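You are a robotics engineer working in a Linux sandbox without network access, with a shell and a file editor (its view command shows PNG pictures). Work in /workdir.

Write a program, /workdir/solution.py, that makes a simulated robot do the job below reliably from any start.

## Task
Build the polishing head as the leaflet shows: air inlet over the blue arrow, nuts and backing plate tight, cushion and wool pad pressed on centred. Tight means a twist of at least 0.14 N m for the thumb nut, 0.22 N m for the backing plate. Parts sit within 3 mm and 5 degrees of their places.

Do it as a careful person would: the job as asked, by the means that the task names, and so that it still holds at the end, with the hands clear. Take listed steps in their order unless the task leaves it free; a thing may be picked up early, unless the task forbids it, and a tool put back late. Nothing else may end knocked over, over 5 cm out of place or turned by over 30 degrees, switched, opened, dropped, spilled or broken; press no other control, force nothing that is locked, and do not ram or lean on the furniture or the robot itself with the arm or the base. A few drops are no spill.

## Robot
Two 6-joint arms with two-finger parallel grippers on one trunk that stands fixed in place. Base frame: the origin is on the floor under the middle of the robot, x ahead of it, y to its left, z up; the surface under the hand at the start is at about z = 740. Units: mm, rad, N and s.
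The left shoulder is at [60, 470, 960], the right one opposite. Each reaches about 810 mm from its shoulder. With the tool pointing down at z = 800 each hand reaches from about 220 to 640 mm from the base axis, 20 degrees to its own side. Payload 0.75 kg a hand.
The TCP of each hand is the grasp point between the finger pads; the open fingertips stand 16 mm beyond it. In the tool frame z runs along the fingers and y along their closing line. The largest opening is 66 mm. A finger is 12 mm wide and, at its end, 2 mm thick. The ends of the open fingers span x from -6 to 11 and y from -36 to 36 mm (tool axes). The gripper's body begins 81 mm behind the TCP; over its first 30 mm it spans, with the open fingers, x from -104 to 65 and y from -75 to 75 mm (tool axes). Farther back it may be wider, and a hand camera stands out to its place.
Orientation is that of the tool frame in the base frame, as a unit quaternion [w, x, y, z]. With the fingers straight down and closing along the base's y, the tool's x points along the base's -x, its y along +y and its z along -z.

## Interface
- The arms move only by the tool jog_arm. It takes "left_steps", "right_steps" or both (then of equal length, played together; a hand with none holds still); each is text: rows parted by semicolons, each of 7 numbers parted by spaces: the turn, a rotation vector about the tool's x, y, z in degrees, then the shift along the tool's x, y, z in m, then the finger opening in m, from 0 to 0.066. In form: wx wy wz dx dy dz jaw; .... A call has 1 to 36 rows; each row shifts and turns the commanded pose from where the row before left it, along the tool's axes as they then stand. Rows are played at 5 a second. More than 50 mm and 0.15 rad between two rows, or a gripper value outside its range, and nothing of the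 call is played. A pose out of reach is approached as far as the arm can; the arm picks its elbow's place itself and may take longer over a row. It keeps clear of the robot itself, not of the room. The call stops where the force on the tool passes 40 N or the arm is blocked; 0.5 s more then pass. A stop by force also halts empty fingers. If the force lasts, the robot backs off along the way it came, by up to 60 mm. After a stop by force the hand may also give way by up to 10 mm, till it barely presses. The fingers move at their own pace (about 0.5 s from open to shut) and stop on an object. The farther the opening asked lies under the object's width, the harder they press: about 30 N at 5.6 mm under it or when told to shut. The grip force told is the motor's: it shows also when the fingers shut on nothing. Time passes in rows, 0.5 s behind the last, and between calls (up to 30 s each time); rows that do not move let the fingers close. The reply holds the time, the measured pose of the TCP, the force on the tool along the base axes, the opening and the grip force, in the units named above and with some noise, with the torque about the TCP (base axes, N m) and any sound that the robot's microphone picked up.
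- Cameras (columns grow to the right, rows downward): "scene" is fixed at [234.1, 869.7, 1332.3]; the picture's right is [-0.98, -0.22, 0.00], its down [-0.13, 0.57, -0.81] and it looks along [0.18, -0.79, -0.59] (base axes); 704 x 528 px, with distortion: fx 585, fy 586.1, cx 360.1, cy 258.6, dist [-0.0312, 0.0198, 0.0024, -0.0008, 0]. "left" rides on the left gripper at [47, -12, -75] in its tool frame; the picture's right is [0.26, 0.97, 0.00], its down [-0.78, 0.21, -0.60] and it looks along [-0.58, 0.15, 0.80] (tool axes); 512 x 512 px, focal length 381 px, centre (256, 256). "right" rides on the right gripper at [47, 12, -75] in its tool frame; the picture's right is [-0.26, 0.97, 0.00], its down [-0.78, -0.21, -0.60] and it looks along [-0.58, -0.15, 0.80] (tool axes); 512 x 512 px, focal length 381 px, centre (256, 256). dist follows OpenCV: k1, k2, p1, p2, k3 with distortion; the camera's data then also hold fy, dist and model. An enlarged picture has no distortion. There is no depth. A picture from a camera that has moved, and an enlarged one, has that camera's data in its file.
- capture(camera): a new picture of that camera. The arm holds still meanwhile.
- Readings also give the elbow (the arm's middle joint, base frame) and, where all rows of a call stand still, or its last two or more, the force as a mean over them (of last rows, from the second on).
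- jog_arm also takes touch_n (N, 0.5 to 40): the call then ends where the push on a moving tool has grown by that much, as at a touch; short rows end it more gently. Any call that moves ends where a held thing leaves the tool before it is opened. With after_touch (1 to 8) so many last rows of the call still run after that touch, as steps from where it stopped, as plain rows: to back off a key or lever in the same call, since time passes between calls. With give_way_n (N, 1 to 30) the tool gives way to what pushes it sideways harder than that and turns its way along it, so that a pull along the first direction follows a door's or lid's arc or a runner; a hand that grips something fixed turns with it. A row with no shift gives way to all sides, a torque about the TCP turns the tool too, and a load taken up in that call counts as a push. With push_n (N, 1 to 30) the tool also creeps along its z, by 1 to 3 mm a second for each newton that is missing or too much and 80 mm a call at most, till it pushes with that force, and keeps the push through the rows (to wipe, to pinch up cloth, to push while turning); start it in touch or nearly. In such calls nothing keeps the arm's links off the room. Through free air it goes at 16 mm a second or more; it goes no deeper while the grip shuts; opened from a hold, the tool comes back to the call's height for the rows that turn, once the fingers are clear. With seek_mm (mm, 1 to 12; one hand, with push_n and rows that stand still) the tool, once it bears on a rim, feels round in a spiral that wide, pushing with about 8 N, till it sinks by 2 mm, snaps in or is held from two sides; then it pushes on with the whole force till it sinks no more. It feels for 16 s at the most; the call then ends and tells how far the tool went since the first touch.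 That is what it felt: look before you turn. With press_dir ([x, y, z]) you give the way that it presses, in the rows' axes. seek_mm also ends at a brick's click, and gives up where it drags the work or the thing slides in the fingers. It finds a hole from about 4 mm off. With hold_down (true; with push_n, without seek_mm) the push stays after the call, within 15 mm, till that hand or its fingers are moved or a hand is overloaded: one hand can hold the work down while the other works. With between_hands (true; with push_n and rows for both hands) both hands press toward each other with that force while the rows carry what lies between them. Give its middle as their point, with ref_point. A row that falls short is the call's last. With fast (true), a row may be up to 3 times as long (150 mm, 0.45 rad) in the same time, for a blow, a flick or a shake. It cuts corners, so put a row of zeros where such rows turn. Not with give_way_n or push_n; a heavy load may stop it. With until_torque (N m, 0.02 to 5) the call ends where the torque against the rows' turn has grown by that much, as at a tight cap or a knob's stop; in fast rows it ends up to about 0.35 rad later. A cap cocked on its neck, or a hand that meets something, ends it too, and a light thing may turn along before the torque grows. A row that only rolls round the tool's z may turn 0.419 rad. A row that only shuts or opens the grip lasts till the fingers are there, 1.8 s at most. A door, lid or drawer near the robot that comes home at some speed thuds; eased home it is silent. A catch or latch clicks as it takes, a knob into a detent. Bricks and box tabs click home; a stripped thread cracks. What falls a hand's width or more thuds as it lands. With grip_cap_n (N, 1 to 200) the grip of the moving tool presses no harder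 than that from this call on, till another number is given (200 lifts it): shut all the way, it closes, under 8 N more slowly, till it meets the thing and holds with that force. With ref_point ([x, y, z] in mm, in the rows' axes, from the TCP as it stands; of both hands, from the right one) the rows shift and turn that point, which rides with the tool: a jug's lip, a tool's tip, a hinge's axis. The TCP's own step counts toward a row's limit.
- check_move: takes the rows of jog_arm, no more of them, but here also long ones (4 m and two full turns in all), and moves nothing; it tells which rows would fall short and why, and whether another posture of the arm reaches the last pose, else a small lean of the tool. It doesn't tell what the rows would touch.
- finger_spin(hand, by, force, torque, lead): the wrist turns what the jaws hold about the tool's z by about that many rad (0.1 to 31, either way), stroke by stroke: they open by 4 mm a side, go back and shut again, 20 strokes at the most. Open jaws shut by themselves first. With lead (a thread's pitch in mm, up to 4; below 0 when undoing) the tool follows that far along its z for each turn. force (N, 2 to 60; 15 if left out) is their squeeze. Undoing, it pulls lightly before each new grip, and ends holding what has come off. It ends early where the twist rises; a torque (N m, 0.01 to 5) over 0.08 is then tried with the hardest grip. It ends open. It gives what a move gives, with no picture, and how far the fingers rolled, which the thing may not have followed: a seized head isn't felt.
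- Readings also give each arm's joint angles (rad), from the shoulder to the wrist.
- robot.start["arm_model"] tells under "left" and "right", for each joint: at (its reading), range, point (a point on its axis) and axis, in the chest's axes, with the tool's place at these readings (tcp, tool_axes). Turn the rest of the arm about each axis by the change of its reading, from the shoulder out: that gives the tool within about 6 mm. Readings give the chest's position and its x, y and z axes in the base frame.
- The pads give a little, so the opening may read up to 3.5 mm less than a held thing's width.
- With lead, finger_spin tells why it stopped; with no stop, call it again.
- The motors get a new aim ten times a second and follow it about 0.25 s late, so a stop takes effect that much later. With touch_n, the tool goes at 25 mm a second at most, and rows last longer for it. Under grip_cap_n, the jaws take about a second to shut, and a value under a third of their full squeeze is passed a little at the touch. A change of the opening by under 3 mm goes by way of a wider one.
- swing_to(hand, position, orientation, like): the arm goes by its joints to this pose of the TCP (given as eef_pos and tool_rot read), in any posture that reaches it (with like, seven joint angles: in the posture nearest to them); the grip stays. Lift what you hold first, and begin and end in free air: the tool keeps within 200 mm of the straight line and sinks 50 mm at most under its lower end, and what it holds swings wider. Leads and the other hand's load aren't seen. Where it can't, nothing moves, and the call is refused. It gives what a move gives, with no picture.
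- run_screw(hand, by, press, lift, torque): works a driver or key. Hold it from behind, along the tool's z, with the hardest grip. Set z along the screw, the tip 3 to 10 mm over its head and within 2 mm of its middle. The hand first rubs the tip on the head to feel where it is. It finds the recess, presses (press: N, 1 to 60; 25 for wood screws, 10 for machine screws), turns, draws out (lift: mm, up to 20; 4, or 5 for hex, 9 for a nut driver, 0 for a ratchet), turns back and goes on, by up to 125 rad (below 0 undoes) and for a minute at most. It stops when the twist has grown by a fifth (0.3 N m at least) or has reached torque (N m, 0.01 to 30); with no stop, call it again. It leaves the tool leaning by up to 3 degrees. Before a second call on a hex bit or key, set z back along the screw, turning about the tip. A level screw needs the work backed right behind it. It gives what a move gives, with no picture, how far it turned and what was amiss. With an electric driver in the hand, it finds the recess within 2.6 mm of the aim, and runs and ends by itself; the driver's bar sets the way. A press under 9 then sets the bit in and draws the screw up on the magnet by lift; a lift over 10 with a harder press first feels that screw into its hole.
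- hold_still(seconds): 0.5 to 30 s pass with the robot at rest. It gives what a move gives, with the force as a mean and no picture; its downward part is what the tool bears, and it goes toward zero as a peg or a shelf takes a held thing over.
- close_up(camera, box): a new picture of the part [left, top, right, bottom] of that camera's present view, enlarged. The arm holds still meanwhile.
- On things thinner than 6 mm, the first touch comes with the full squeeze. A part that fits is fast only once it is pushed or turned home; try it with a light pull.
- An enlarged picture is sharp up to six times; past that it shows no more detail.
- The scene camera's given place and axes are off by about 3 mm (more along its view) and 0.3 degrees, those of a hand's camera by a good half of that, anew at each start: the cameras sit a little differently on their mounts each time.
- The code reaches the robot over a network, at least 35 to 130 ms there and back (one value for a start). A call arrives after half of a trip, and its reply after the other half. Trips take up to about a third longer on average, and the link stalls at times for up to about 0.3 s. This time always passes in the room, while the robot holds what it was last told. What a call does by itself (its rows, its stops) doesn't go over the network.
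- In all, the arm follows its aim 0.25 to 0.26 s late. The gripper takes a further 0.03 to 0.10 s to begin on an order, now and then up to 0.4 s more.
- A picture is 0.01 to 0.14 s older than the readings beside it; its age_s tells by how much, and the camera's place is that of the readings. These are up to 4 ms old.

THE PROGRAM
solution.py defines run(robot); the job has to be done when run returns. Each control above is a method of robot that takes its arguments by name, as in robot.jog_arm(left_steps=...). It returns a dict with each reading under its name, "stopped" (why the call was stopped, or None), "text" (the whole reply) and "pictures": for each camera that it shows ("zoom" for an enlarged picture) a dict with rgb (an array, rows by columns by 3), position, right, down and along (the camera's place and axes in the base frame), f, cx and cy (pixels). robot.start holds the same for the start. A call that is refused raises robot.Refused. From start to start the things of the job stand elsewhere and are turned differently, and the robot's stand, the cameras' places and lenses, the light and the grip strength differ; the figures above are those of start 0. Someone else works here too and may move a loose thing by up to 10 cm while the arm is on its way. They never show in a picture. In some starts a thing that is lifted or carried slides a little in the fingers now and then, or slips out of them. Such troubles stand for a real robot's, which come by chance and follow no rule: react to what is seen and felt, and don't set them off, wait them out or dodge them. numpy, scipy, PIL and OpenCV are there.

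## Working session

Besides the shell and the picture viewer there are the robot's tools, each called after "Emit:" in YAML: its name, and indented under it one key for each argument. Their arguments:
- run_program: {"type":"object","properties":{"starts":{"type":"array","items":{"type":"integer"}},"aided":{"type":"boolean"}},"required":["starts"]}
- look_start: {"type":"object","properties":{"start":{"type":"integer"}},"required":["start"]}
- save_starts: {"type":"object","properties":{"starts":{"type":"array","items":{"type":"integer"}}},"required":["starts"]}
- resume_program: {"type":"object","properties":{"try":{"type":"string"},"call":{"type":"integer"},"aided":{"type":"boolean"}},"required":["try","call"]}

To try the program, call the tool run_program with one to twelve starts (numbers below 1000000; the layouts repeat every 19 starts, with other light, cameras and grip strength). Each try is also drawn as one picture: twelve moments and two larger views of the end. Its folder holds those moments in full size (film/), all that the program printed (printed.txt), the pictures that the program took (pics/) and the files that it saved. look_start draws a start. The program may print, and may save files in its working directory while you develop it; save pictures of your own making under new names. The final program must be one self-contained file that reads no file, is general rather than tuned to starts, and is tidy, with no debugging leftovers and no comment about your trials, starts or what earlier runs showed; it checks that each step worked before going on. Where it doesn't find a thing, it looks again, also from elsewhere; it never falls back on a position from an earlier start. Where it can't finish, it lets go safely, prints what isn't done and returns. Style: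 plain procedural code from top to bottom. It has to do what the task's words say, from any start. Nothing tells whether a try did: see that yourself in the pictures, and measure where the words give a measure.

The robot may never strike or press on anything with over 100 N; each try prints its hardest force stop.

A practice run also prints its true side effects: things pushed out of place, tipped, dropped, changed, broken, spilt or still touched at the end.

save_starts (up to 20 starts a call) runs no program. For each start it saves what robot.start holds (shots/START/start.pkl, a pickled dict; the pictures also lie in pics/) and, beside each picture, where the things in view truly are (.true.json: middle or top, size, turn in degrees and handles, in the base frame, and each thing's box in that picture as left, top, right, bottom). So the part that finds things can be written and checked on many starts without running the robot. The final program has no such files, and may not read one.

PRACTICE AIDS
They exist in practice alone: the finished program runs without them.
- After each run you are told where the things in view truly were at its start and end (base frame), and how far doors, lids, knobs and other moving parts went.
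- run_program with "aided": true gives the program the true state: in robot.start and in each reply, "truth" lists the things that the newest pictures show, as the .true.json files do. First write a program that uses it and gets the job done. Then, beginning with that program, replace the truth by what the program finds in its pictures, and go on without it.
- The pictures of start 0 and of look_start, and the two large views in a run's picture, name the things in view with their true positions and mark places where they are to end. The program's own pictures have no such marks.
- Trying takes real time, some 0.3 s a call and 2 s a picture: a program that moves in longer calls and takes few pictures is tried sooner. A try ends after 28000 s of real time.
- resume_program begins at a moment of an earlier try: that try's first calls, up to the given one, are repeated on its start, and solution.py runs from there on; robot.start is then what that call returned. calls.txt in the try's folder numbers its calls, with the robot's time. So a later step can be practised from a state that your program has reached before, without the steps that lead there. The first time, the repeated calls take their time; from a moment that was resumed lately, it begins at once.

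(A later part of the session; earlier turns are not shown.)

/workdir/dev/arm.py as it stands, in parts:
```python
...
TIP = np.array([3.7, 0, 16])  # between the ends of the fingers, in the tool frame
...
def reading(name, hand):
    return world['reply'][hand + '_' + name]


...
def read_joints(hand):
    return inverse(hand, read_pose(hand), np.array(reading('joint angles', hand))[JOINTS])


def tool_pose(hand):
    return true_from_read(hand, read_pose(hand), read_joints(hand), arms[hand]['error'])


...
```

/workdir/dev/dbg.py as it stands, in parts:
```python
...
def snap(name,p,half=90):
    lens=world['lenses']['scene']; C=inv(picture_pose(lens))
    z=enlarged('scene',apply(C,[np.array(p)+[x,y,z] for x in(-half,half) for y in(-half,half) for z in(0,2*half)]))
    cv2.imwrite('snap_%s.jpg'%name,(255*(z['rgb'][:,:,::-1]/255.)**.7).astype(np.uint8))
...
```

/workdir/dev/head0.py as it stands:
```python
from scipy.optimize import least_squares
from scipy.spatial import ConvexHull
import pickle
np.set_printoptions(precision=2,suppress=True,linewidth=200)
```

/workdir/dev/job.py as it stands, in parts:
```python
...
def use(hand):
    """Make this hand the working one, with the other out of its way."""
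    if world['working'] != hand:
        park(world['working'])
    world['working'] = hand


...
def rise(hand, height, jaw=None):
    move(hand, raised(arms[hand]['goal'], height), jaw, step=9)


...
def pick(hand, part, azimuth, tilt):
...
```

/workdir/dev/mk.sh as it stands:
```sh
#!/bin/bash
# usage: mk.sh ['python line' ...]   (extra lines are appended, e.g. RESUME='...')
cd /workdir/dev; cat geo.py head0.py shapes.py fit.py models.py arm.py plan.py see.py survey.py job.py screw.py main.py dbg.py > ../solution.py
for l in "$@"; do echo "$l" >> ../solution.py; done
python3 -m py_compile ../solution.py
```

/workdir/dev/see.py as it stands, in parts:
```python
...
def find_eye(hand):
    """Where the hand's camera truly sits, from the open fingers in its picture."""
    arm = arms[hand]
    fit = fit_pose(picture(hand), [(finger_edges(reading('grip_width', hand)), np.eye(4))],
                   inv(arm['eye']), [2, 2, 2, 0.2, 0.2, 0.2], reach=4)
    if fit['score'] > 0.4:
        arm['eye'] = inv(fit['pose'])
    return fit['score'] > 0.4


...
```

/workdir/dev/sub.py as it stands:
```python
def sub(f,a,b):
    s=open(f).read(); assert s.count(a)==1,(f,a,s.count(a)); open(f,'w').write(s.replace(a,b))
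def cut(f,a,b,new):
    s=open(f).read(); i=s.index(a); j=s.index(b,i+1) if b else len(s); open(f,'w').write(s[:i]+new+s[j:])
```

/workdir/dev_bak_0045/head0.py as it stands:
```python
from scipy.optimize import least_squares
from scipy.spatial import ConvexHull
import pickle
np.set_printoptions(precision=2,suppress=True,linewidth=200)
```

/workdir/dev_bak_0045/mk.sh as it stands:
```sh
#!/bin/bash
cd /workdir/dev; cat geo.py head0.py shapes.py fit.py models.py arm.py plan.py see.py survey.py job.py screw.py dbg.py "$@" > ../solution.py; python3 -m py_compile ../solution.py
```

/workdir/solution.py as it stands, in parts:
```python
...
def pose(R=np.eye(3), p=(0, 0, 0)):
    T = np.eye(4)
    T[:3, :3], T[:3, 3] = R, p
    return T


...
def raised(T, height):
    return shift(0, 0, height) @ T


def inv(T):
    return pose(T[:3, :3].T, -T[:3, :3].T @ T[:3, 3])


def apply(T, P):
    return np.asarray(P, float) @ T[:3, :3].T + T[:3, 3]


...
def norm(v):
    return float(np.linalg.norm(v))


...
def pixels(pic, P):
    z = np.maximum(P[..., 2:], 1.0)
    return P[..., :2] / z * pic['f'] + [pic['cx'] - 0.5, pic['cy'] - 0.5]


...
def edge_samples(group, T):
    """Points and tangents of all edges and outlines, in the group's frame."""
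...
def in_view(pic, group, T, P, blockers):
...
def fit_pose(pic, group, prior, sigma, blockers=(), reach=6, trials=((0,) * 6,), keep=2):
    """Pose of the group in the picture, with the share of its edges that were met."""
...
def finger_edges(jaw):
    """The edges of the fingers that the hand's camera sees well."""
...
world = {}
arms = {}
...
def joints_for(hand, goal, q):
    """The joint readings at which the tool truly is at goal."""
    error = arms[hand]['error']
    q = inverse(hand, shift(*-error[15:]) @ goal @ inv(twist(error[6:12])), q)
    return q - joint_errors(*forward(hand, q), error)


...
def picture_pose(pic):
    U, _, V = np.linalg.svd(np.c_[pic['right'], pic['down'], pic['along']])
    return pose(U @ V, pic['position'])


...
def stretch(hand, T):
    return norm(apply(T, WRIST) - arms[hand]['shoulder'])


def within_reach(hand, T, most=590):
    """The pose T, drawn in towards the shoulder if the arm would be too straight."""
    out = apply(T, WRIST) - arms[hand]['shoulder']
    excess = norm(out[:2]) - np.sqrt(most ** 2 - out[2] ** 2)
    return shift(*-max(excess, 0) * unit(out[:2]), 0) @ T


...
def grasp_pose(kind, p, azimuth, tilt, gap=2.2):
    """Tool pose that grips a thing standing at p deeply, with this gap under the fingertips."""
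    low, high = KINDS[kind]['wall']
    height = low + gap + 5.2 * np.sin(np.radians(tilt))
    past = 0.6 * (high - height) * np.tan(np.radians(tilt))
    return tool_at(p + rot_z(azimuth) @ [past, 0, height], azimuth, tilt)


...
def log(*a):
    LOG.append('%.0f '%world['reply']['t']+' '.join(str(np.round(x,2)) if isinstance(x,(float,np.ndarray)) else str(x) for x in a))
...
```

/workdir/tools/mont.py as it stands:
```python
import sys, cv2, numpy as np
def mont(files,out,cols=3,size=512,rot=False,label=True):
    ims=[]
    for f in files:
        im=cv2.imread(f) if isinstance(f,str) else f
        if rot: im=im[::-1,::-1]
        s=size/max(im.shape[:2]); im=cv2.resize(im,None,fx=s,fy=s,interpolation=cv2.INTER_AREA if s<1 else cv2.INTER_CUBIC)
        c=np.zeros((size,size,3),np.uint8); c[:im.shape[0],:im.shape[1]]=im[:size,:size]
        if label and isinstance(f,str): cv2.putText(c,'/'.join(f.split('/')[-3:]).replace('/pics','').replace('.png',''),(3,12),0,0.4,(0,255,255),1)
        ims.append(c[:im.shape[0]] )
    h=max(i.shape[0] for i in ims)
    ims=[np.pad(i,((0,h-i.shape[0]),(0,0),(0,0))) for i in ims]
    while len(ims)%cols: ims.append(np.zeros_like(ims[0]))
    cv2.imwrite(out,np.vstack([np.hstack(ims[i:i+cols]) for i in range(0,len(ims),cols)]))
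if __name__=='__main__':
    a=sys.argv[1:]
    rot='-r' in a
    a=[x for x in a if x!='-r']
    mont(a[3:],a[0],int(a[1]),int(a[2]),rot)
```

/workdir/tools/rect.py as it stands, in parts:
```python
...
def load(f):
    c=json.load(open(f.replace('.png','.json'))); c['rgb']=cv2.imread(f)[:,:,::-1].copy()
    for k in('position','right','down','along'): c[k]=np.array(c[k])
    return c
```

```bash
cd /workdir/runs; for s in 2 3 6 7 8 9 10 11 12 13 14 16; do echo -n "$s: "; awk '/LEG/{k=$3; h=$5; t=$7} /reach/{prev=last; last=$0} / grasp /{n=split(last,a,/[][ ,]+/); gsub(/np.int64|[(),]/,"",t); printf "%s/%s/%s z%.1f F%.0f | ", k, substr(h,2,1), t, a[5], a[n-1]}' 029_start$s/log.txt; echo; done; grep -n -B3 "landed" 029_start*/log.txt | cut -c1-150; python3 ../tools/mont.py /tmp/m1.png 3 512 029_start6/fit041.jpg 029_start12/fit055.jpg 029_start12/fit031.jpg
```

```text
2: motor/r/12 z0.3 F1 | clamp/l/4 z2.0 F2 | clamp/r/12 z0.8 F1 | nut/r/36 z1.6 F5 | nut/r/16 z-0.0 F1 | nut/r/0 z0.8 F2 | guard/l/0 z0.8 F1 | guard/r/12 z0.2 F2 | plate/r/12 z-1.3 F1 | cushion/r/12 z-0.2 F2 | pad/r/12 z-0.3 F2 | 
3: motor/l/36 z-1.1 F2 | 
6: motor/l/8 z-4.3 F8 | nut/l/8 z-4.2 F11 | nut/l/28 z-2.9 F6 | nut/r/0 z-0.8 F1 | plate/r/0 z-0.5 F1 | cushion/l/42 z-1.9 F2 | pad/r/0 z1.1 F2 | 
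7: motor/l/4 z0.4 F2 | clamp/l/4 z0.2 F2 | nut/r/20 z1.4 F2 | nut/l/12 z-0.2 F2 | nut/r/36 z0.4 F2 | nut/l/0 z-0.8 F2 | nut/l/4 z-0.4 F2 | guard/l/4 z0.5 F1 | plate/l/16 z-1.6 F1 | cushion/l/39 z1.1 F2 | pad/r/8 z-0.9 F2 | pad/l/12 z-0.4 F1 | 
8: motor/r/39 z1.2 F4 | 
9: motor/l/4 z0.3 F1 | clamp/l/16 z-1.5 F1 | nut/l/12 z0.8 F1 | nut/l/12 z1.0 F1 | guard/l/4 z0.1 F2 | plate/l/20 z-0.2 F2 | cushion/r/24 z-2.0 F2 | pad/r/0 z-0.6 F2 | 
10: motor/l/0 z-0.3 F1 | clamp/l/0 z1.4 F2 | nut/r/12 z-0.2 F1 | nut/l/8 z-1.0 F1 | nut/l/4 z0.5 F2 | nut/r/0 z-0.8 F2 | nut/l/4 z0.1 F1 | guard/l/4 z1.3 F1 | plate/l/24 z3.2 F1 | cushion/r/0 z-0.6 F1 | cushion/l/4 z0.9 F1 | pad/l/32 z-1.0 F1 | 
11: motor/l/12 z0.2 F2 | clamp/l/12 z-0.8 F2 | nut/r/20 z1.5 F2 | nut/l/20 z-0.4 F2 | nut/l/8 z-0.2 F1 | nut/l/36 z0.5 F3 | guard/l/12 z0.4 F2 | plate/l/24 z-1.2 F2 | cushion/r/0 z-0.1 F2 | cushion/l/12 z-0.1 F1 | pad/r/8 z-1.8 F1 | pad/l/16 z0.7 F4 | 
12: motor/l/12 z-4.8 F9 | motor/l/12 z-4.9 F12 | clamp/l/16 z-3.4 F8 | nut/l/20 z-3.2 F6 | nut/r/0 z0.9 F2 | nut/r/28 z1.0 F1 | plate/l/12 z-0.5 F2 | cushion/l/32 z-2.6 F6 | pad/r/8 z0.0 F4 | 
13: motor/l/24 z-0.0 F2 | clamp/l/20 z-0.8 F2 | nut/r/36 z1.4 F2 | nut/r/0 z1.0 F2 | nut/l/12 z0.0 F2 | nut/r/16 z0.5 F1 | guard/l/20 z0.7 F2 | plate/l/24 z0.5 F1 | cushion/r/28 z0.9 F2 | pad/r/32 z-0.0 F3 | 
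14: motor/l/12 z0.1 F3 | clamp/l/12 z0.8 F1 | nut/l/20 z1.1 F2 | nut/r/20 z-0.5 F1 | nut/l/4 z0.7 F2 | guard/l/12 z-2.6 F2 | plate/r/4 z1.1 F2 | cushion/r/0 z0.1 F2 | pad/r/8 z-0.4 F2 | 
16: motor/l/20 z0.5 F2 | clamp/l/4 z-0.9 F2 | nut/r/20 z0.7 F2 | nut/r/12 z-0.5 F2 | nut/r/0 z-0.5 F3 | guard/l/39 z-0.3 F2 | plate/r/32 z-0.1 F2 | cushion/r/12 z-1.2 F3 | pad/r/12 z-1.2 F2 | 
029_start14/log.txt-266-497    reach [ 0.68 -0.01 -0.45  0.08 -0.49  0.03] [-5.5, 2.8, 3.0]
029_start14/log.txt-267-498    reach [-2.36 -0.91 -4.39  0.1   0.56 -0.22] [1.7, -0.7, 0.4]
029_start14/log.txt-268-499    reach [-2.41 -1.07 -8.55  0.07  0.63 -0.44] [2.2, -0.7, 0.3]
029_start14/log.txt:269:504 TROUBLE the fingers landed on something
--
029_start14/log.txt-290-564    reach [ 0.57  0.74 -0.11  0.09  0.17 -0.02] [-5.4, 2.7, 3.1]
029_start14/log.txt-291-565    reach [ 0.94  0.65 -2.15  0.02  0.27  0.2 ] [-1.8, 1.2, 3.1]
029_start14/log.txt-292-566    reach [ 0.45  0.26 -6.56  0.03  0.27  0.21] [-0.8, 0.9, 2.3]
029_start14/log.txt:293:571 TROUBLE the fingers landed on something
--
029_start6/log.txt-246-488    reach [-2.26 -0.32 -1.03 -0.1   0.27  0.47] [-3.9, 4.9, 8.5]
029_start6/log.txt-247-489    reach [-2.58  0.13 -4.26  0.42  0.3   0.58] [-4.0, 5.0, 22.4]
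029_start6/log.txt-248-490    reach [-2.66  0.47 -8.26  0.42  0.3   0.22] [-5.2, 7.5, 30.1]
029_start6/log.txt:249:496 TROUBLE the fingers landed on something
--
029_start9/log.txt-231-372    reach [-0.59  0.38 -0.33  0.03 -0.19  0.37] [-6.8, 4.0, 1.5]
029_start9/log.txt-232-372    reach [-2.85  0.69 -4.61  0.59  0.26  0.1 ] [0.4, -0.3, 2.1]
029_start9/log.txt-233-373    reach [-3.35  0.24 -8.95  0.56  0.18 -0.42] [-5.2, 3.5, 7.7]
029_start9/log.txt:234:379 TROUBLE the fingers landed on something
--
029_start9/log.txt-253-407    reach [-0.07  0.8  -1.91  0.11 -0.16  0.09] [1.9, -1.3, 1.7]
029_start9/log.txt-254-408    reach [ 0.09  0.94 -4.17  0.33 -0.28  0.04] [1.1, -0.5, 2.8]
029_start9/log.txt-255-409    reach [-1.53  0.76 -7.97  0.54 -0.39 -0.49] [-8.6, 4.9, 9.7]
029_start9/log.txt:256:414 TROUBLE the fingers landed on something
```

View /tmp/m1.png

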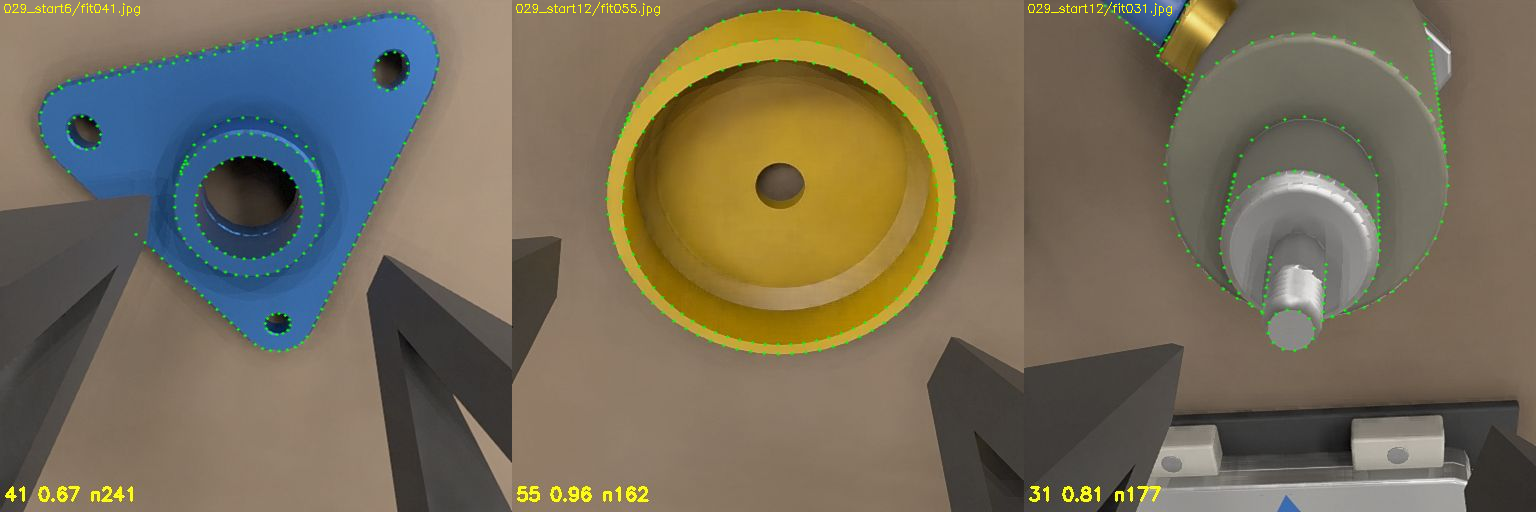

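```bash
cd /workdir/dev; grep -n "note_fit\|find_eye" see.py; cat > /tmp/eye.py <<'E'
import pickle,glob,numpy as np,sys
sys.path.insert(0,'/workdir')
import solution as S
np.set_printoptions(precision=2,suppress=True,linewidth=200)
for d in sorted(glob.glob('/workdir/runs/029_*')):
    a,w,l,n,c=pickle.load(open(d+'/ck_20.pkl','rb'))
    out=[]
    for h in ('left','right'):
        out+= [a[h]['eye'][:3,3]-[47,-12 if h=='left' else 12,-75], a[h]['error'][6:9]]
    print(d[-8:],*out, np.round(w['flange'][:3,3],1))
E
python3 /tmp/eye.py; ls /workdir/runs/029_start6/pics | head
```

```text
39:    note_fit(pic, group, fit, prior, blockers)
53:def find_eye(hand):
91:        if find_eye(hand):
_start10 [-0.02  0.63 -2.59] [ 0.07  0.17 -0.07] [-1.03  0.78  1.28] [-0.21  0.79  0.25] [484.3 123.2 741.1]
_start11 [-0.23  0.9   0.18] [ 0.18 -0.42  0.14] [-0.9   0.42  1.5 ] [-0.14  0.66 -0.05] [489.8  68.6 741.4]
_start12 [-0.08  0.39  2.52] [ 3.07 -2.09 -3.02] [ 0.69 -0.43 -0.26] [0.45 0.6  0.35] [490.2  68.4 738.9]
_start13 [-0.6  -0.47  1.61] [ 0.21 -0.16 -0.05] [-0.47 -2.29  1.55] [0.1  0.45 0.18] [492.   19.4 741.5]
_start14 [ 2.66  0.17 -4.8 ] [ 0.13 -0.08  0.12] [-0.46  2.61 -0.77] [0.04 0.55 0.09] [490.   68.6 741.5]
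_start16 [-0.87 -0.89 -0.68] [-1.69  0.73  2.  ] [-0.55  0.12  1.78] [ 0.39  0.43 -0.17] [489.5 -77.4 742.8]
9_start2 [-0.45 -1.62 -1.18] [-0.61  0.02  0.37] [ 1.36  0.64 -2.31] [ 0.31  0.52 -0.02] [497.1 -80.9 741.4]
9_start3 [-0.3   0.53 -0.36] [0.41 0.25 0.01] [-0.55 -1.22 -2.3 ] [-0.08  0.67  0.47] [488.4 119.4 741.3]
9_start6 [-0.24  2.33  1.99] [ 2.93 -2.22 -3.25] [ 1.63  1.58 -1.55] [-0.6   0.18  0.42] [488.2 125.5 737.9]
9_start7 [ 1.72  1.26 -0.53] [ 0.44 -0.16  0.14] [ 1.39  1.91 -0.42] [0.12 0.53 0.48] [492.8 115.7 741.1]
9_start8 [-2.25 -0.64  3.37] [ 0.11  0.17 -0.03] [ 0.67  1.93 -0.76] [-0.01  0.37  0.8 ] [492.4  77.4 741.9]
9_start9 [ 0.29  0.25 -1.  ] [0.19 0.31 0.25] [ 0.62 -0.31  1.71] [0.15 0.36 0.53] [486.9 119.3 742. ]
000_left.json
000_left.png
000_right.json
000_right.png
000_scene.json
000_scene.png
014_left.json
014_left.png
029_right.json
029_right.png
```

```bash
cd /workdir/dev; cat > /tmp/eye.py <<'E'
import pickle,glob,numpy as np,sys,json,cv2
sys.path.insert(0,'/workdir')
import solution as S
from PIL import Image
np.set_printoptions(precision=2,suppress=True,linewidth=200)
ims=[]
for s in (6,12,16,9):
    d='/workdir/runs/029_start%d'%s
    a,w,l,n,c=pickle.load(open(d+'/ck_20.pkl','rb'))
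    f=sorted(glob.glob(d+'/pics/0*_left.png'))[1]
    pic=dict(rgb=np.array(Image.open(f).convert('RGB')),f=l['left']['f'],cx=l['left']['cx'],cy=l['left']['cy'])
    g=[(S.finger_edges(66),np.eye(4))]; T=S.inv(a['left']['eye'])
    im=(255*(pic['rgb'][:,:,::-1]/255.)**.6).astype(np.uint8)
    im=cv2.resize(im,None,fx=2,fy=2,interpolation=cv2.INTER_CUBIC)
    P,D=S.edge_samples(g,T); ok=S.in_view(pic,g,T,P,[])
    for p in S.pixels(pic,S.apply(T,P[ok])): cv2.circle(im,(int((p[0]*2+.5)*16),int((p[1]*2+.5)*16)),20,(0,255,0),-1,cv2.LINE_AA,4)
    ims.append(im[460:1024]); print(f)
cv2.imwrite('/tmp/m1.png',np.vstack([np.hstack(ims[:2]),np.hstack(ims[2:])]))
E
python3 /tmp/eye.py
```

```text
/workdir/runs/029_start6/pics/014_left.png
/workdir/runs/029_start12/pics/014_left.png
/workdir/runs/029_start16/pics/014_left.png
/workdir/runs/029_start9/pics/014_left.png
```

View /tmp/m1.png

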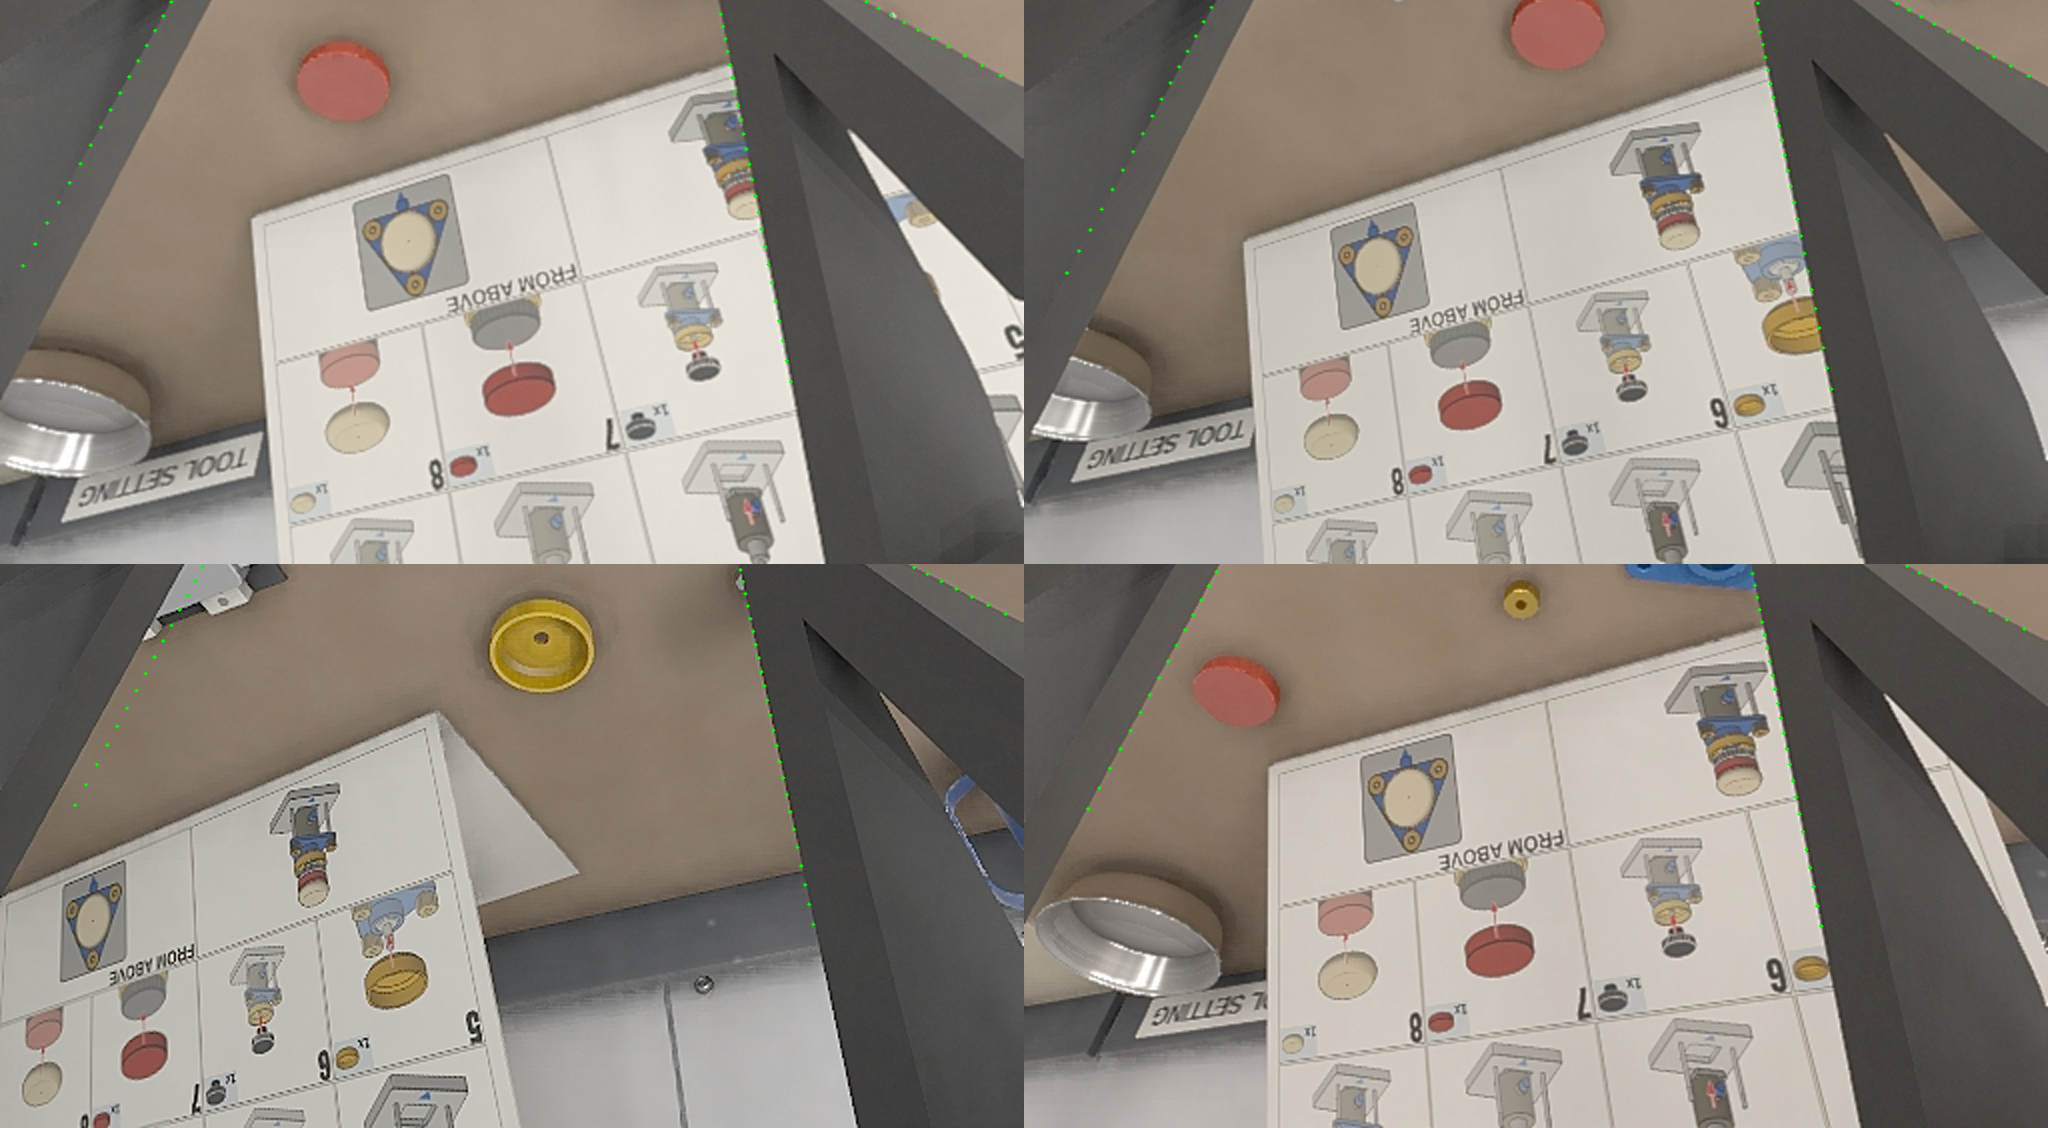

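```bash
cd /workdir/dev; cat > /tmp/eye.py <<'E'
import pickle,glob,numpy as np,sys,json,cv2,time
sys.path.insert(0,'/workdir')
import solution as S
from PIL import Image
np.set_printoptions(precision=1,suppress=True,linewidth=200)
def eye0(h):
    s=1 if h=='left' else -1
    U,_,V=np.linalg.svd(np.c_[[.26*s,.97,0],[-.78,.21*s,-.6],[-.58,.15*s,.8]]); return S.pose(U@V,[47,-12*s,-75])
for d in sorted(glob.glob('/workdir/runs/029_*')):
    a,w,l,n,c=pickle.load(open(d+'/ck_20.pkl','rb'))
    for h in S.HANDS:
        st=pickle.load(open('/workdir/shots/0/start.pkl','rb'))
        x,y,z,ww=np.roll(st[h+'_tool_rot'],-1)
        E=S.inv(S.pose(S.Rotation.from_quat([x,y,z,ww]).as_matrix(),st[h+'_eef_pos']))@S.picture_pose(st['pictures'][h])
        out=''
        for f in sorted(glob.glob(d+'/pics/0*_%s.png'%h))[:4]:
            pic=dict(rgb=np.array(Image.open(f).convert('RGB')),f=l[h]['f'],cx=l[h]['cx'],cy=l[h]['cy'])
            if pic['rgb'].shape[0]!=512: continue
            fit=S.fit_pose(pic,[(S.finger_edges(66),np.eye(4))],S.inv(E),[3,3,3,.2,.2,.2],reach=6,trials=[(0,0,z,0,0,0) for z in range(-8,9,2)],keep=4)
            out+=' %.2f %s'%(fit['score'],S.inv(fit['pose'])[:3,3]-E[:3,3])
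        print(d[-3:],h[0],out)
E
time python3 /tmp/eye.py
```

```text
t10 l  0.76 [ 0.1  0.6 -2.4] 0.72 [ 0.   0.5 -2.3]
t10 r  0.76 [-1.9  0.2  1.1] 0.75 [-1.9  0.2  1.1] 0.76 [-1.9  0.2  1.1]
t11 l  0.77 [-0.   1.   0.1] 0.77 [0.  0.9 0.2] 0.77 [-0.   0.9  0.1]
t11 r  0.75 [-1.7  0.3  1. ] 0.73 [-1.6  0.2  1.1] 0.75 [-1.6  0.1  1.1] 0.77 [-1.6  0.2  1.1]
t12 l  0.75 [ 2.7 -2.1 -3.9] 0.75 [ 2.8 -2.2 -3.9]
t12 r  0.74 [-0.  -0.7 -0.9] 0.73 [-0.  -0.7 -0.9] 0.76 [-0.  -0.7 -0.9]
t13 l  0.76 [-0.3 -0.5  1.6] 0.73 [-0.2 -0.6  1.5]
t13 r  0.78 [-1.4 -2.7  1.6] 0.77 [-1.3 -2.7  1.6] 0.79 [-1.3 -2.7  1.5]
t14 l  0.73 [ 2.8  0.3 -4.5] 0.72 [ 2.8  0.3 -4.5]
t14 r  0.74 [-1.2  2.2 -1.2] 0.74 [-1.2  2.3 -1.1] 0.75 [-1.2  2.3 -1.1]
t16 l  0.76 [-1.9  0.4  2.8] 0.75 [-1.9  0.4  2.8]
t16 r  0.77 [-1.4 -0.4  1.8] 0.76 [-1.4 -0.3  1.8] 0.77 [-1.4 -0.3  1.8]
rt2 l  0.70 [-0.4 -1.5 -0.6] 0.73 [-0.3 -1.5 -0.7]
rt2 r  0.76 [ 0.5  0.3 -2.6] 0.73 [ 0.6  0.4 -2.5] 0.75 [ 0.5  0.4 -2.5]
rt3 l  0.75 [-0.1  0.6 -0.1] 0.70 [-0.1  0.6 -0.2]
rt3 r  0.75 [-1.3 -1.4 -2.6] 0.75 [-1.3 -1.4 -2.6] 0.77 [-1.3 -1.4 -2.6]
rt6 l  0.70 [ 2.6 -0.4 -4.6] 0.74 [ 2.6 -0.4 -4.4] 0.75 [ 2.5 -0.3 -4.4]
rt6 r  0.75 [ 0.7  1.2 -1.6] 0.72 [ 0.7  1.2 -1.6] 0.72 [ 0.7  1.2 -1.6] 0.73 [ 0.7  1.3 -1.5]
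rt7 l  0.70 [ 2.1  1.2 -0.6] 0.71 [ 2.1  1.2 -0.7] 0.68 [ 2.1  1.2 -0.7]
rt7 r  0.74 [ 0.7  1.4 -0.9] 0.73 [ 0.8  1.4 -0.9] 0.73 [ 0.7  1.4 -0.9] 0.74 [ 0.8  1.4 -0.9]
rt8 l  0.74 [-2.1 -0.7  3.6] 0.76 [-2.1 -0.7  3.5]
rt8 r  0.77 [-0.3  1.5 -0.6] 0.74 [-0.3  1.6 -0.6] 0.77 [-0.3  1.5 -0.6] 0.77 [-0.3  1.6 -0.7]
rt9 l  0.77 [ 0.4  0.3 -0.5] 0.75 [ 0.4  0.3 -0.5]
rt9 r  0.72 [-0.1 -0.6  1.5] 0.70 [-0.1 -0.6  1.5] 0.73 [-0.  -0.6  1.5] 0.72 [-0.  -0.6  1.5]
real	0m12.737s
user	0m11.050s
sys	0m0.578s
```

```bash
cd /workdir/dev; python3 - <<'E'
from sub import *
sub('see.py',"""                   inv(arm['eye']), [2, 2, 2, 0.2, 0.2, 0.2], reach=4)
    if fit['score'] > 0.4:
        arm['eye'] = inv(fit['pose'])
    return fit['score'] > 0.4""","""                   inv(arm['eye']), [3, 3, 3, 0.2, 0.2, 0.2], trials=[(0, 0, z, 0, 0, 0) for z in range(-10, 11, 2)], keep=4)
    log('eye', fit['score'], inv(fit['pose'])[:3, 3] - arm['eye'][:3, 3])
    if fit['score'] > 0.58:
        arm['eye'] = inv(fit['pose'])
    return fit['score'] > 0.58""")
E
grep -n "STEP\|LEG" ../runs/029_start14/log.txt | sed -n 6,14p | cut -c1-200;  grep -n "STEP\|LEG" ../runs/029_start9/log.txt | sed -n 6,14p | cut -c1-200; grep "identify nut" ../runs/029_start14/log.txt ../runs/029_start9/log.txt
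cat > /tmp/j.py <<'E'
import pickle,glob,numpy as np,sys
sys.path.insert(0,'/workdir')
import solution as S
np.set_printoptions(precision=1,suppress=True,linewidth=200)
st=pickle.load(open('/workdir/shots/0/start.pkl','rb')); print(np.degrees(np.array(st['arm_model']['left']['range'])).T)
for s,ck,kind,hand,p,az,tilt in ((3,20,'motor','left',None,300,36),(8,20,'motor','right',None,10,39),(16,20,'motor','left',None,330,20)):
    a,w,l,n,c=pickle.load(open('/workdir/runs/029_start%d/ck_%d.pkl'%(s,ck),'rb')); S.arms.update(a); S.world.update(w)
    p=w['parts'][0]['pose'][:3,3]; T=S.grasp_pose(kind,p,az,tilt)
    q=a[hand]['want']
    for h in (0,25,60,120):
        G=S.within_reach(hand,S.raised(T,h)); q=S.joints_for(hand,G,q); q=S.joints_for(hand,G,q)
        print(s,p,h,np.degrees(q),S.stretch(hand,G),a[hand]['error'][:6],1000*a[hand]['friction'])
E
python3 /tmp/j.py
```

```text
107:238 STEP 19 put on the clamp calls 176 cpu 18
108:238 LEG clamp {'hand': 'left', 'tilt': np.int64(12), 'azimuth': np.int64(30), 'turn': np.int64(300), 'spot': None, 'cost': np.float64(3.6160189601428936)}
149:289 STEP 18 put on the nut calls 226 cpu 20
150:289 LEG nut {'hand': 'right', 'tilt': np.int64(32), 'azimuth': np.int64(50), 'turn': np.int64(330), 'spot': array([380.  ,  60.  , 741.47]), 'cost': np.float64(8.370141994898088)}
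168:347 LEG nut {'hand': 'left', 'tilt': np.int64(20), 'azimuth': np.int64(300), 'turn': np.int64(30), 'spot': None, 'cost': np.float64(3.91252769033749)}
202:389 STEP 17 put on the nut calls 304 cpu 24
203:389 LEG nut {'hand': 'right', 'tilt': np.int64(20), 'azimuth': np.int64(40), 'turn': np.int64(20), 'spot': array([380.  ,  60.  , 741.47]), 'cost': np.float64(6.610952415550987)}
228:432 LEG nut {'hand': 'left', 'tilt': np.int64(4), 'azimuth': np.int64(310), 'turn': np.int64(10), 'spot': None, 'cost': np.float64(3.0367315979995615)}
261:485 STEP 16 put on the nut calls 375 cpu 27
117:237 STEP 19 put on the clamp calls 191 cpu 20
118:237 LEG clamp {'hand': 'left', 'tilt': np.int64(16), 'azimuth': np.int64(340), 'turn': np.int64(330), 'spot': None, 'cost': np.float64(3.6575917702587755)}
161:288 STEP 18 put on the nut calls 244 cpu 22
162:288 LEG nut {'hand': 'left', 'tilt': np.int64(12), 'azimuth': np.int64(340), 'turn': np.int64(340), 'spot': None, 'cost': np.float64(3.3303460424157465)}
193:325 STEP 17 put on the nut calls 281 cpu 24
194:325 LEG nut {'hand': 'left', 'tilt': np.int64(12), 'azimuth': np.int64(300), 'turn': np.int64(20), 'spot': None, 'cost': np.float64(3.3660122764595855)}
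226:362 STEP 16 put on the nut calls 319 cpu 26
227:362 LEG nut {'hand': 'left', 'tilt': np.int64(32), 'azimuth': np.int64(300), 'turn': np.int64(60), 'spot': None, 'cost': np.float64(37.852969599800744)}
249:395 LEG nut {'hand': 'left', 'tilt': np.int64(32), 'azimuth': np.int64(300), 'turn': np.int64(60), 'spot': None, 'cost': np.float64(35.323460479659055)}
../runs/029_start14/log.txt:142 identify nut [576.13 -40.35 741.47] 0.91 -6.45
../runs/029_start14/log.txt:143 identify nut [572.61 -94.14 741.47] 0.92 -2.9
../runs/029_start14/log.txt:150 identify nut [382.02 -31.94 741.47] 0.84 3.26
../runs/029_start14/log.txt:320 identify nut [381.4  -30.58 741.47] 0.89 -6.69
../runs/029_start14/log.txt:321 identify nut [571.51 -92.58 741.47] 0.9 -12.98
../runs/029_start14/log.txt:322 identify nut [643.58  18.86 741.47] 0.9 -15.25
../runs/029_start14/log.txt:515 identify nut [582.76  45.99 741.47] 0.35 -1.46
../runs/029_start14/log.txt:516 identify nut [644.19  15.58 741.47] 0.88 -7.33
../runs/029_start9/log.txt:144 identify nut [506.59 239.35 741.96] 0.88 -5.74
../runs/029_start9/log.txt:145 identify nut [397.1  -28.15 741.96] 0.72 0.1
../runs/029_start9/log.txt:146 identify nut [606.14  73.12 741.96] 0.87 5.93
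../runs/029_start9/log.txt:388 identify nut [499.59 154.77 741.96] 0.35 -1.33
../runs/029_start9/log.txt:389 identify nut [576.19 110.74 741.96] 0.33 -9.48
../runs/029_start9/log.txt:391 identify nut [605.33  74.11 741.96] 0.9 3.78
[[-175. -104.    0.    2. -175. -105. -175.]
 [ 175.   70.    0.  178.  175.  126.  175.]]
3 [620.9  78.  741.3] 0 [ 30.3  60.2  44.5  23.1  45.5 -43.4] 579.6490765555046 [-0.2 -0.7 -0.4  1.1  0.2  1.1] [ 2.5 15.9  6.5  3.   3.   0. ]
3 [620.9  78.  741.3] 25 [ 30.3  58.3  43.5  22.   48.2 -41.8] 581.1044420809613 [-0.2 -0.7 -0.4  1.1  0.2  1.1] [ 2.5 15.9  6.5  3.   3.   0. ]
3 [620.9  78.  741.3] 60 [ 30.3  56.2  40.8  20.5  52.6 -39.5] 584.9336898509366 [-0.2 -0.7 -0.4  1.1  0.2  1.1] [ 2.5 15.9  6.5  3.   3.   0. ]
3 [620.9  78.  741.3] 120 [ 30.3  52.3  36.8  18.6  60.  -36.2] 590.0 [-0.2 -0.7 -0.4  1.1  0.2  1.1] [ 2.5 15.9  6.5  3.   3.   0. ]
8 [587.9 -57.5 741.9] 0 [ 45.2  55.9  55.  -38.1  42.6  53.8] 561.3920081255719 [-1.1 -1.3 -0.3  5.3 -2.  -0. ] [ 0.7 13.7  7.6  2.5  1.9  0.6]
8 [587.9 -57.5 741.9] 25 [ 45.2  53.7  54.3 -36.4  45.   51.5] 562.6298675436802 [-1.1 -1.3 -0.3  5.3 -2.  -0. ] [ 0.7 13.7  7.6  2.5  1.9  0.6]
8 [587.9 -57.5 741.9] 60 [ 45.2  51.1  52.4 -34.2  48.9  48.3] 566.2157727785045 [-1.1 -1.3 -0.3  5.3 -2.  -0. ] [ 0.7 13.7  7.6  2.5  1.9  0.6]
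8 [587.9 -57.5 741.9] 120 [ 45.2  48.4  45.9 -30.8  57.1  42.9] 577.2691018052637 [-1.1 -1.3 -0.3  5.3 -2.  -0. ] [ 0.7 13.7  7.6  2.5  1.9  0.6]
16 [645.9 238.6 742.8] 0 [ 21.5  53.   53.7   2.4  53.1 -10.9] 565.5635613615016 [-0.9 -1.4  0.   1.7  0.7 -0.4] [ 0.9 14.  10.9  3.   2.3  0.7]
16 [645.9 238.6 742.8] 25 [ 21.5  51.2  52.2   2.2  56.4 -10.6] 568.2682999987009 [-0.9 -1.4  0.   1.7  0.7 -0.4] [ 0.9 14.  10.9  3.   2.3  0.7]
16 [645.9 238.6 742.8] 60 [ 21.5  49.3  49.    2.   61.4 -10.2] 573.866070755473 [-0.9 -1.4  0.   1.7  0.7 -0.4] [ 0.9 14.  10.9  3.   2.3  0.7]
16 [645.9 238.6 742.8] 120 [21.5 48.3 39.5  1.8 72.  -9.5] 588.2026796851117 [-0.9 -1.4  0.   1.7  0.7 -0.4] [ 0.9 14.  10.9  3.   2.3  0.7]
```

```bash
cd /workdir/dev; grep -n "STEP 20" ../runs/029_start8/log.txt; sed -n 69,90p ../runs/029_start8/log.txt | cut -c1-170; cat > x3.py <<'E'
RESUME='/workdir/runs/029_start8/ck_20.pkl'
def mount(part):
    hand='right'; use(hand); pick(hand,part,10,39)
    def show(): print(np.degrees(arms[hand]['aim']-read_joints(hand)).round(1), np.degrees(read_joints(hand)).round(0), apply(tool_pose(hand),TIP).round(0), reading('force',hand), reading('torque',hand), reading('grip_width',hand))
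    show()
    for k in range(8):
        try: rise(hand,20)
        except Trouble as t: print(t)
        show()
        if k in (1,4): snap('s%d'%k,apply(tool_pose(hand),TIP)-[0,0,80],120)
    raise SystemExit
E
./mk.sh "$(cat x3.py)"
```

```text
68:186 STEP 20 put on the motor calls 134 cpu 17
186 LEG motor {'hand': 'right', 'tilt': np.int64(39), 'azimuth': np.int64(10), 'turn': np.int64(60), 'spot': array([320.  , 180.  , 741.86]), 'cost': np.float64(8.6605320
     fit 33 call 137 0.84 n94 [ 0.49 -1.83 -1.45 -0.02 -0.06  0.69]
191 pick motor 0.84 [ 0.49 -1.83 -1.45 -0.02 -0.06  0.69]
194    reach [-0.22 -1.2  -0.84 -0.1  -0.13  0.25] [-3.2, -2.4, 0.9]
195    reach [-0.23 -0.69 -1.51  0.02 -0.12  0.33] [-0.3, -0.1, 2.0]
196    reach [-0.08  0.35 -1.25  0.06 -0.11  0.29] [0.4, 1.0, 2.1]
197    reach [-0.32 -0.15 -0.75  0.28 -0.09  0.04] [0.5, 0.6, 2.2]
198    reach [-0.48 -0.34 -0.17  0.32 -0.05 -0.03] [0.5, 0.8, 1.4]
198    reach [ 0.4   0.72  0.33  0.3  -0.06  0.15] [0.3, 1.4, 1.7]
199    reach [ 0.39  0.75  0.77  0.17 -0.22  0.27] [0.1, 0.5, 0.7]
200    reach [ 0.82  1.6   3.65  0.59 -0.4   0.2 ] [-3.6, -3.0, 2.5]
201    reach [ 0.71 -0.36  1.17  0.19 -0.31 -0.02] [-4.9, -5.0, 3.8]
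201 grasp [ 0.71 -0.36  1.17  0.19 -0.31 -0.02]
202 width 22.5 32.6 [-0.9  -0.49  0.86 -0.18  0.36  0.27]
     fit 34 call 152 0.71 n154 [-2.52  0.62  0.06  0.37  0.32  0.61]
205 held motor 0.71 22.5 [-1.43  0.12  0.83  0.35  0.32  0.52]
207 STOPPED jog_arm stopped in row 6 (right hand): the arm was blocked; the commanded pose is now the measured one 22.5 [588.72 -62.4  838.04]
210 STOPPED jog_arm stopped in row 7 (right hand): the arm was blocked; the commanded pose is now the measured one 22.5 [582.71 -65.91 855.02]
210 TROUBLE the right arm was stopped: stopped in row 7 (right hand): the arm was blocked; the commanded pose is now the measured one
214 STOPPED jog_arm stopped in row 6 (right hand): the arm was blocked; the commanded pose is now the measured one 22.5 [573.77 -69.9  860.42]
```

Emit:
resume_program:
  try: "029_start8"
  call: 134
  aided: true

```text
start 8: the program ran to its end; ended at 218 s after 28 calls; force stops 0; side effects: ph motor is still touched; picture: runs/030_start8/film.png
truly, at the start (base frame, mm): air motor middle [590.0, -59.0, 788.0], turned 145.0 degrees; clamp flange middle [663.0, 388.0, 749.0], turned -121.0 degrees; splash guard middle [345.0, 72.0, 748.0], turned 84.0 degrees; thumb nut middle [484.0, -111.0, 747.0], turned -125.0 degrees; thumb nut middle [493.0, -180.0, 747.0], turned 84.0 degrees; thumb nut middle [628.0, -203.0, 747.0], turned -68.0 degrees; backing plate middle [534.0, 209.0, 755.0], turned 155.0 degrees; foam cushion middle [405.0, -37.0, 746.0], turned -15.0 degrees; small wool pad middle [303.0, -102.0, 749.0], turned 108.0 degrees; mounting flange middle [490.0, 70.0, 786.0], turned -90.0 degrees
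truly, at the end (base frame, mm): air motor middle [590.0, -62.0, 961.0], turned 144.0 degrees; clamp flange middle [663.0, 388.0, 749.0], turned -121.0 degrees; splash guard middle [345.0, 72.0, 748.0], turned 84.0 degrees; thumb nut middle [484.0, -111.0, 747.0], turned -125.0 degrees; thumb nut middle [493.0, -180.0, 747.0], turned 84.0 degrees; backing plate middle [534.0, 209.0, 755.0], turned 155.0 degrees; foam cushion middle [405.0, -37.0, 746.0], turned -15.0 degrees; small wool pad middle [303.0, -102.0, 749.0], turned 108.0 degrees; leaflet middle [772.0, -23.0, 873.0], turned -94.0 degrees; mounting flange middle [490.0, 70.0, 786.0], turned -90.0 degrees
[-0.1 -2.8  0.3 -1.3 -0.6  0.7] [ 45.  55.  53. -36.  46.  51.] [593. -58. 816.] [1.4, 0.6, -6.9] [0.02, -0.12, 0.06] 22.3
[-0.  -2.6 -0.2 -1.3 -0.1  0.8] [ 45.  53.  53. -34.  47.  49.] [593. -58. 837.] [1.8, 2.5, -7.9] [0.03, -0.11, 0.09] 22.3
[-0.  -2.5 -0.8 -0.4  0.3 -0.2] [ 45.  52.  52. -34.  49.  48.] [594. -59. 856.] [1.7, 1.3, -7.0] [0.04, -0.13, 0.06] 22.3
[-0.  -2.6 -0.5 -0.8 -0.   0.2] [ 45.  51.  50. -32.  52.  46.] [594. -58. 875.] [2.3, 1.5, -6.6] [0.04, -0.12, 0.07] 22.3
[-0.  -2.5 -0.6 -0.9  0.1  0.3] [ 45.  50.  48. -31.  55.  44.] [594. -58. 896.] [1.9, 2.1, -7.5] [0.09, -0.09, 0.1] 22.3
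[-0.1 -2.5 -0.5 -0.8 -0.  -0. ] [ 45.  50.  45. -30.  58.  43.] [594. -57. 916.] [3.6, 3.0, -6.2] [0.05, -0.13, 0.05] 22.3
[-0.  -2.8  0.2 -0.9 -0.6  0.4] [ 45.  50.  41. -29.  62.  40.] [595. -57. 936.] [1.7, 1.7, -6.9] [0.08, -0.12, 0.07] 22.3
[-0.1 -1.4  0.3 -0.8 -0.6  0.2] [ 45.  50.  36. -28.  66.  39.] [595. -57. 956.] [-4.7, -5.6, -6.0] [0.04, -0.12, 0.05] 22.3
[-0.  -1.  -0.2 -0.5 -0.2 -0.1] [ 45.  51.  30. -28.  70.  37.] [596. -58. 975.] [-5.3, -5.7, -5.7] [0.06, -0.16, 0.08] 22.3
```

```bash
cd /workdir/dev; grep -h "LEG" ../runs/029_start14/log.txt | sed -n 7,9p | cut -c1-200; sed -n 263,268p ../runs/029_start14/log.txt | cut -c1-150;  sed -n 228,234p ../runs/029_start9/log.txt | cut -c1-150; cat > /tmp/j.py <<'E'
import pickle,glob,numpy as np,sys,re
sys.path.insert(0,'/workdir')
import solution as S
np.set_printoptions(precision=1,suppress=True,linewidth=200)
for s,ck,kind,hand,p,az,tilt in ((9,16,'nut','left',[606.1,73.1,742],300,32),(14,16,'nut','left',[643.6,18.9,741.5],320,45),(14,16,'nut','left',[643.6,18.9,741.5],320,42)):
    a,w,l,n,c=pickle.load(open('/workdir/runs/029_start%d/ck_%d.pkl'%(s,ck),'rb')); S.arms.update(a); S.world.update(w)
    T=S.grasp_pose(kind,np.array(p),az,tilt)
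    q=a[hand]['want']
    for h in (0,9):
        G=S.raised(T,h); q=S.joints_for(hand,G,q); q=S.joints_for(hand,G,q)
        out=S.apply(G,S.WRIST)-a[hand]['shoulder']; reach=S.norm(out); ua=np.arcsin(out[2]/reach)+np.arccos(reach/606)+np.radians(a[hand]['error'][1])
        print(s,p,h,np.degrees(q),S.stretch(hand,G),'ua',ua,a[hand]['error'][:6],1000*a[hand]['friction'],1000*a[hand]['bias'])
E
python3 /tmp/j.py
```

```text
485 LEG nut {'hand': 'left', 'tilt': np.int64(52), 'azimuth': np.int64(310), 'turn': np.int64(70), 'spot': None, 'cost': np.float64(530.7971297151091)}
544 LEG nut {'hand': 'left', 'tilt': np.int64(52), 'azimuth': np.int64(310), 'turn': np.int64(70), 'spot': None, 'cost': np.float64(530.3358591182526)}
574 LEG guard {'hand': 'left', 'tilt': np.int64(12), 'azimuth': np.int64(330), 'turn': np.int64(350), 'spot': None, 'cost': np.float64(3.3488833205531647)}
     fit 66 call 378 0.91 n102 [-1.06  0.33 -1.48  0.04  0.09  0.  ]
493 pick nut 0.91 [-1.06  0.33 -1.48  0.04  0.09  0.  ]
496    reach [ 0.65  0.8   0.59 -0.1  -0.42  0.19] [-3.9, 2.3, 2.5]
497    reach [ 0.68 -0.01 -0.45  0.08 -0.49  0.03] [-5.5, 2.8, 3.0]
498    reach [-2.36 -0.91 -4.39  0.1   0.56 -0.22] [1.7, -0.7, 0.4]
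499    reach [-2.41 -1.07 -8.55  0.07  0.63 -0.44] [2.2, -0.7, 0.3]
     fit 60 call 322 0.92 n101 [ 2.47  2.05 -0.48  0.06  0.    0.  ]
368 pick nut 0.92 [ 2.47  2.05 -0.48  0.06  0.    0.  ]
371    reach [ 0.77  0.9   1.12 -0.37 -0.37 -0.02] [-7.5, 4.4, 2.7]
372    reach [-0.59  0.38 -0.33  0.03 -0.19  0.37] [-6.8, 4.0, 1.5]
372    reach [-2.85  0.69 -4.61  0.59  0.26  0.1 ] [0.4, -0.3, 2.1]
373    reach [-3.35  0.24 -8.95  0.56  0.18 -0.42] [-5.2, 3.5, 7.7]
379 TROUBLE the fingers landed on something
9 [606.1, 73.1, 742] 0 [ 32.9  65.4  44.5  17.3  43.2 -39. ] 578.6306262789368 ua 0.23121840819027717 [-1.  -1.3  0.   3.5  0.3 -0.8] [ 1.6 15.6  3.7  3.   3.   0. ] [ 0.5  3.   6.9  1.2 -7.5 -1.4]
9 [606.1, 73.1, 742] 9 [ 32.9  64.4  44.7  17.   43.9 -38.6] 578.2680224013264 ua 0.24877206300727078 [-1.  -1.3  0.   3.5  0.3 -0.8] [ 1.6 15.6  3.7  3.   3.   0. ] [ 0.5  3.   6.9  1.2 -7.5 -1.4]
14 [643.6, 18.9, 741.5] 0 [38.1 73.7 32.9  1.3 28.6 -5.6] 594.4645036944743 ua 0.08375513351566245 [-0.9 -0.9 -0.4  2.8  0.3 -0.1] [ 1.6 14.7  8.5  3.   3.   1.8] [ 1.3  8.6 -0.6 -2.8 -1.4  0.7]
14 [643.6, 18.9, 741.5] 9 [38.1 72.4 33.6  1.2 29.  -5.5] 593.6650198759542 ua 0.1055264178370943 [-0.9 -0.9 -0.4  2.8  0.3 -0.1] [ 1.6 14.7  8.5  3.   3.   1.8] [ 1.3  8.6 -0.6 -2.8 -1.4  0.7]
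14 [643.6, 18.9, 741.5] 0 [38.1 77.5 23.6  0.2 37.  -4.5] 601.7728896599264 ua 0.020107668418659037 [-0.9 -0.9 -0.4  2.8  0.3 -0.1] [ 1.6 14.7  8.5  3.   3.   1.8] [ 1.3  8.6 -0.6 -2.8 -1.4  0.7]
14 [643.6, 18.9, 741.5] 9 [38.1 76.1 24.7  0.2 37.3 -4.5] 601.0946286020635 ua 0.04417031499588314 [-0.9 -0.9 -0.4  2.8  0.3 -0.1] [ 1.6 14.7  8.5  3.   3.   1.8] [ 1.3  8.6 -0.6 -2.8 -1.4  0.7]
```

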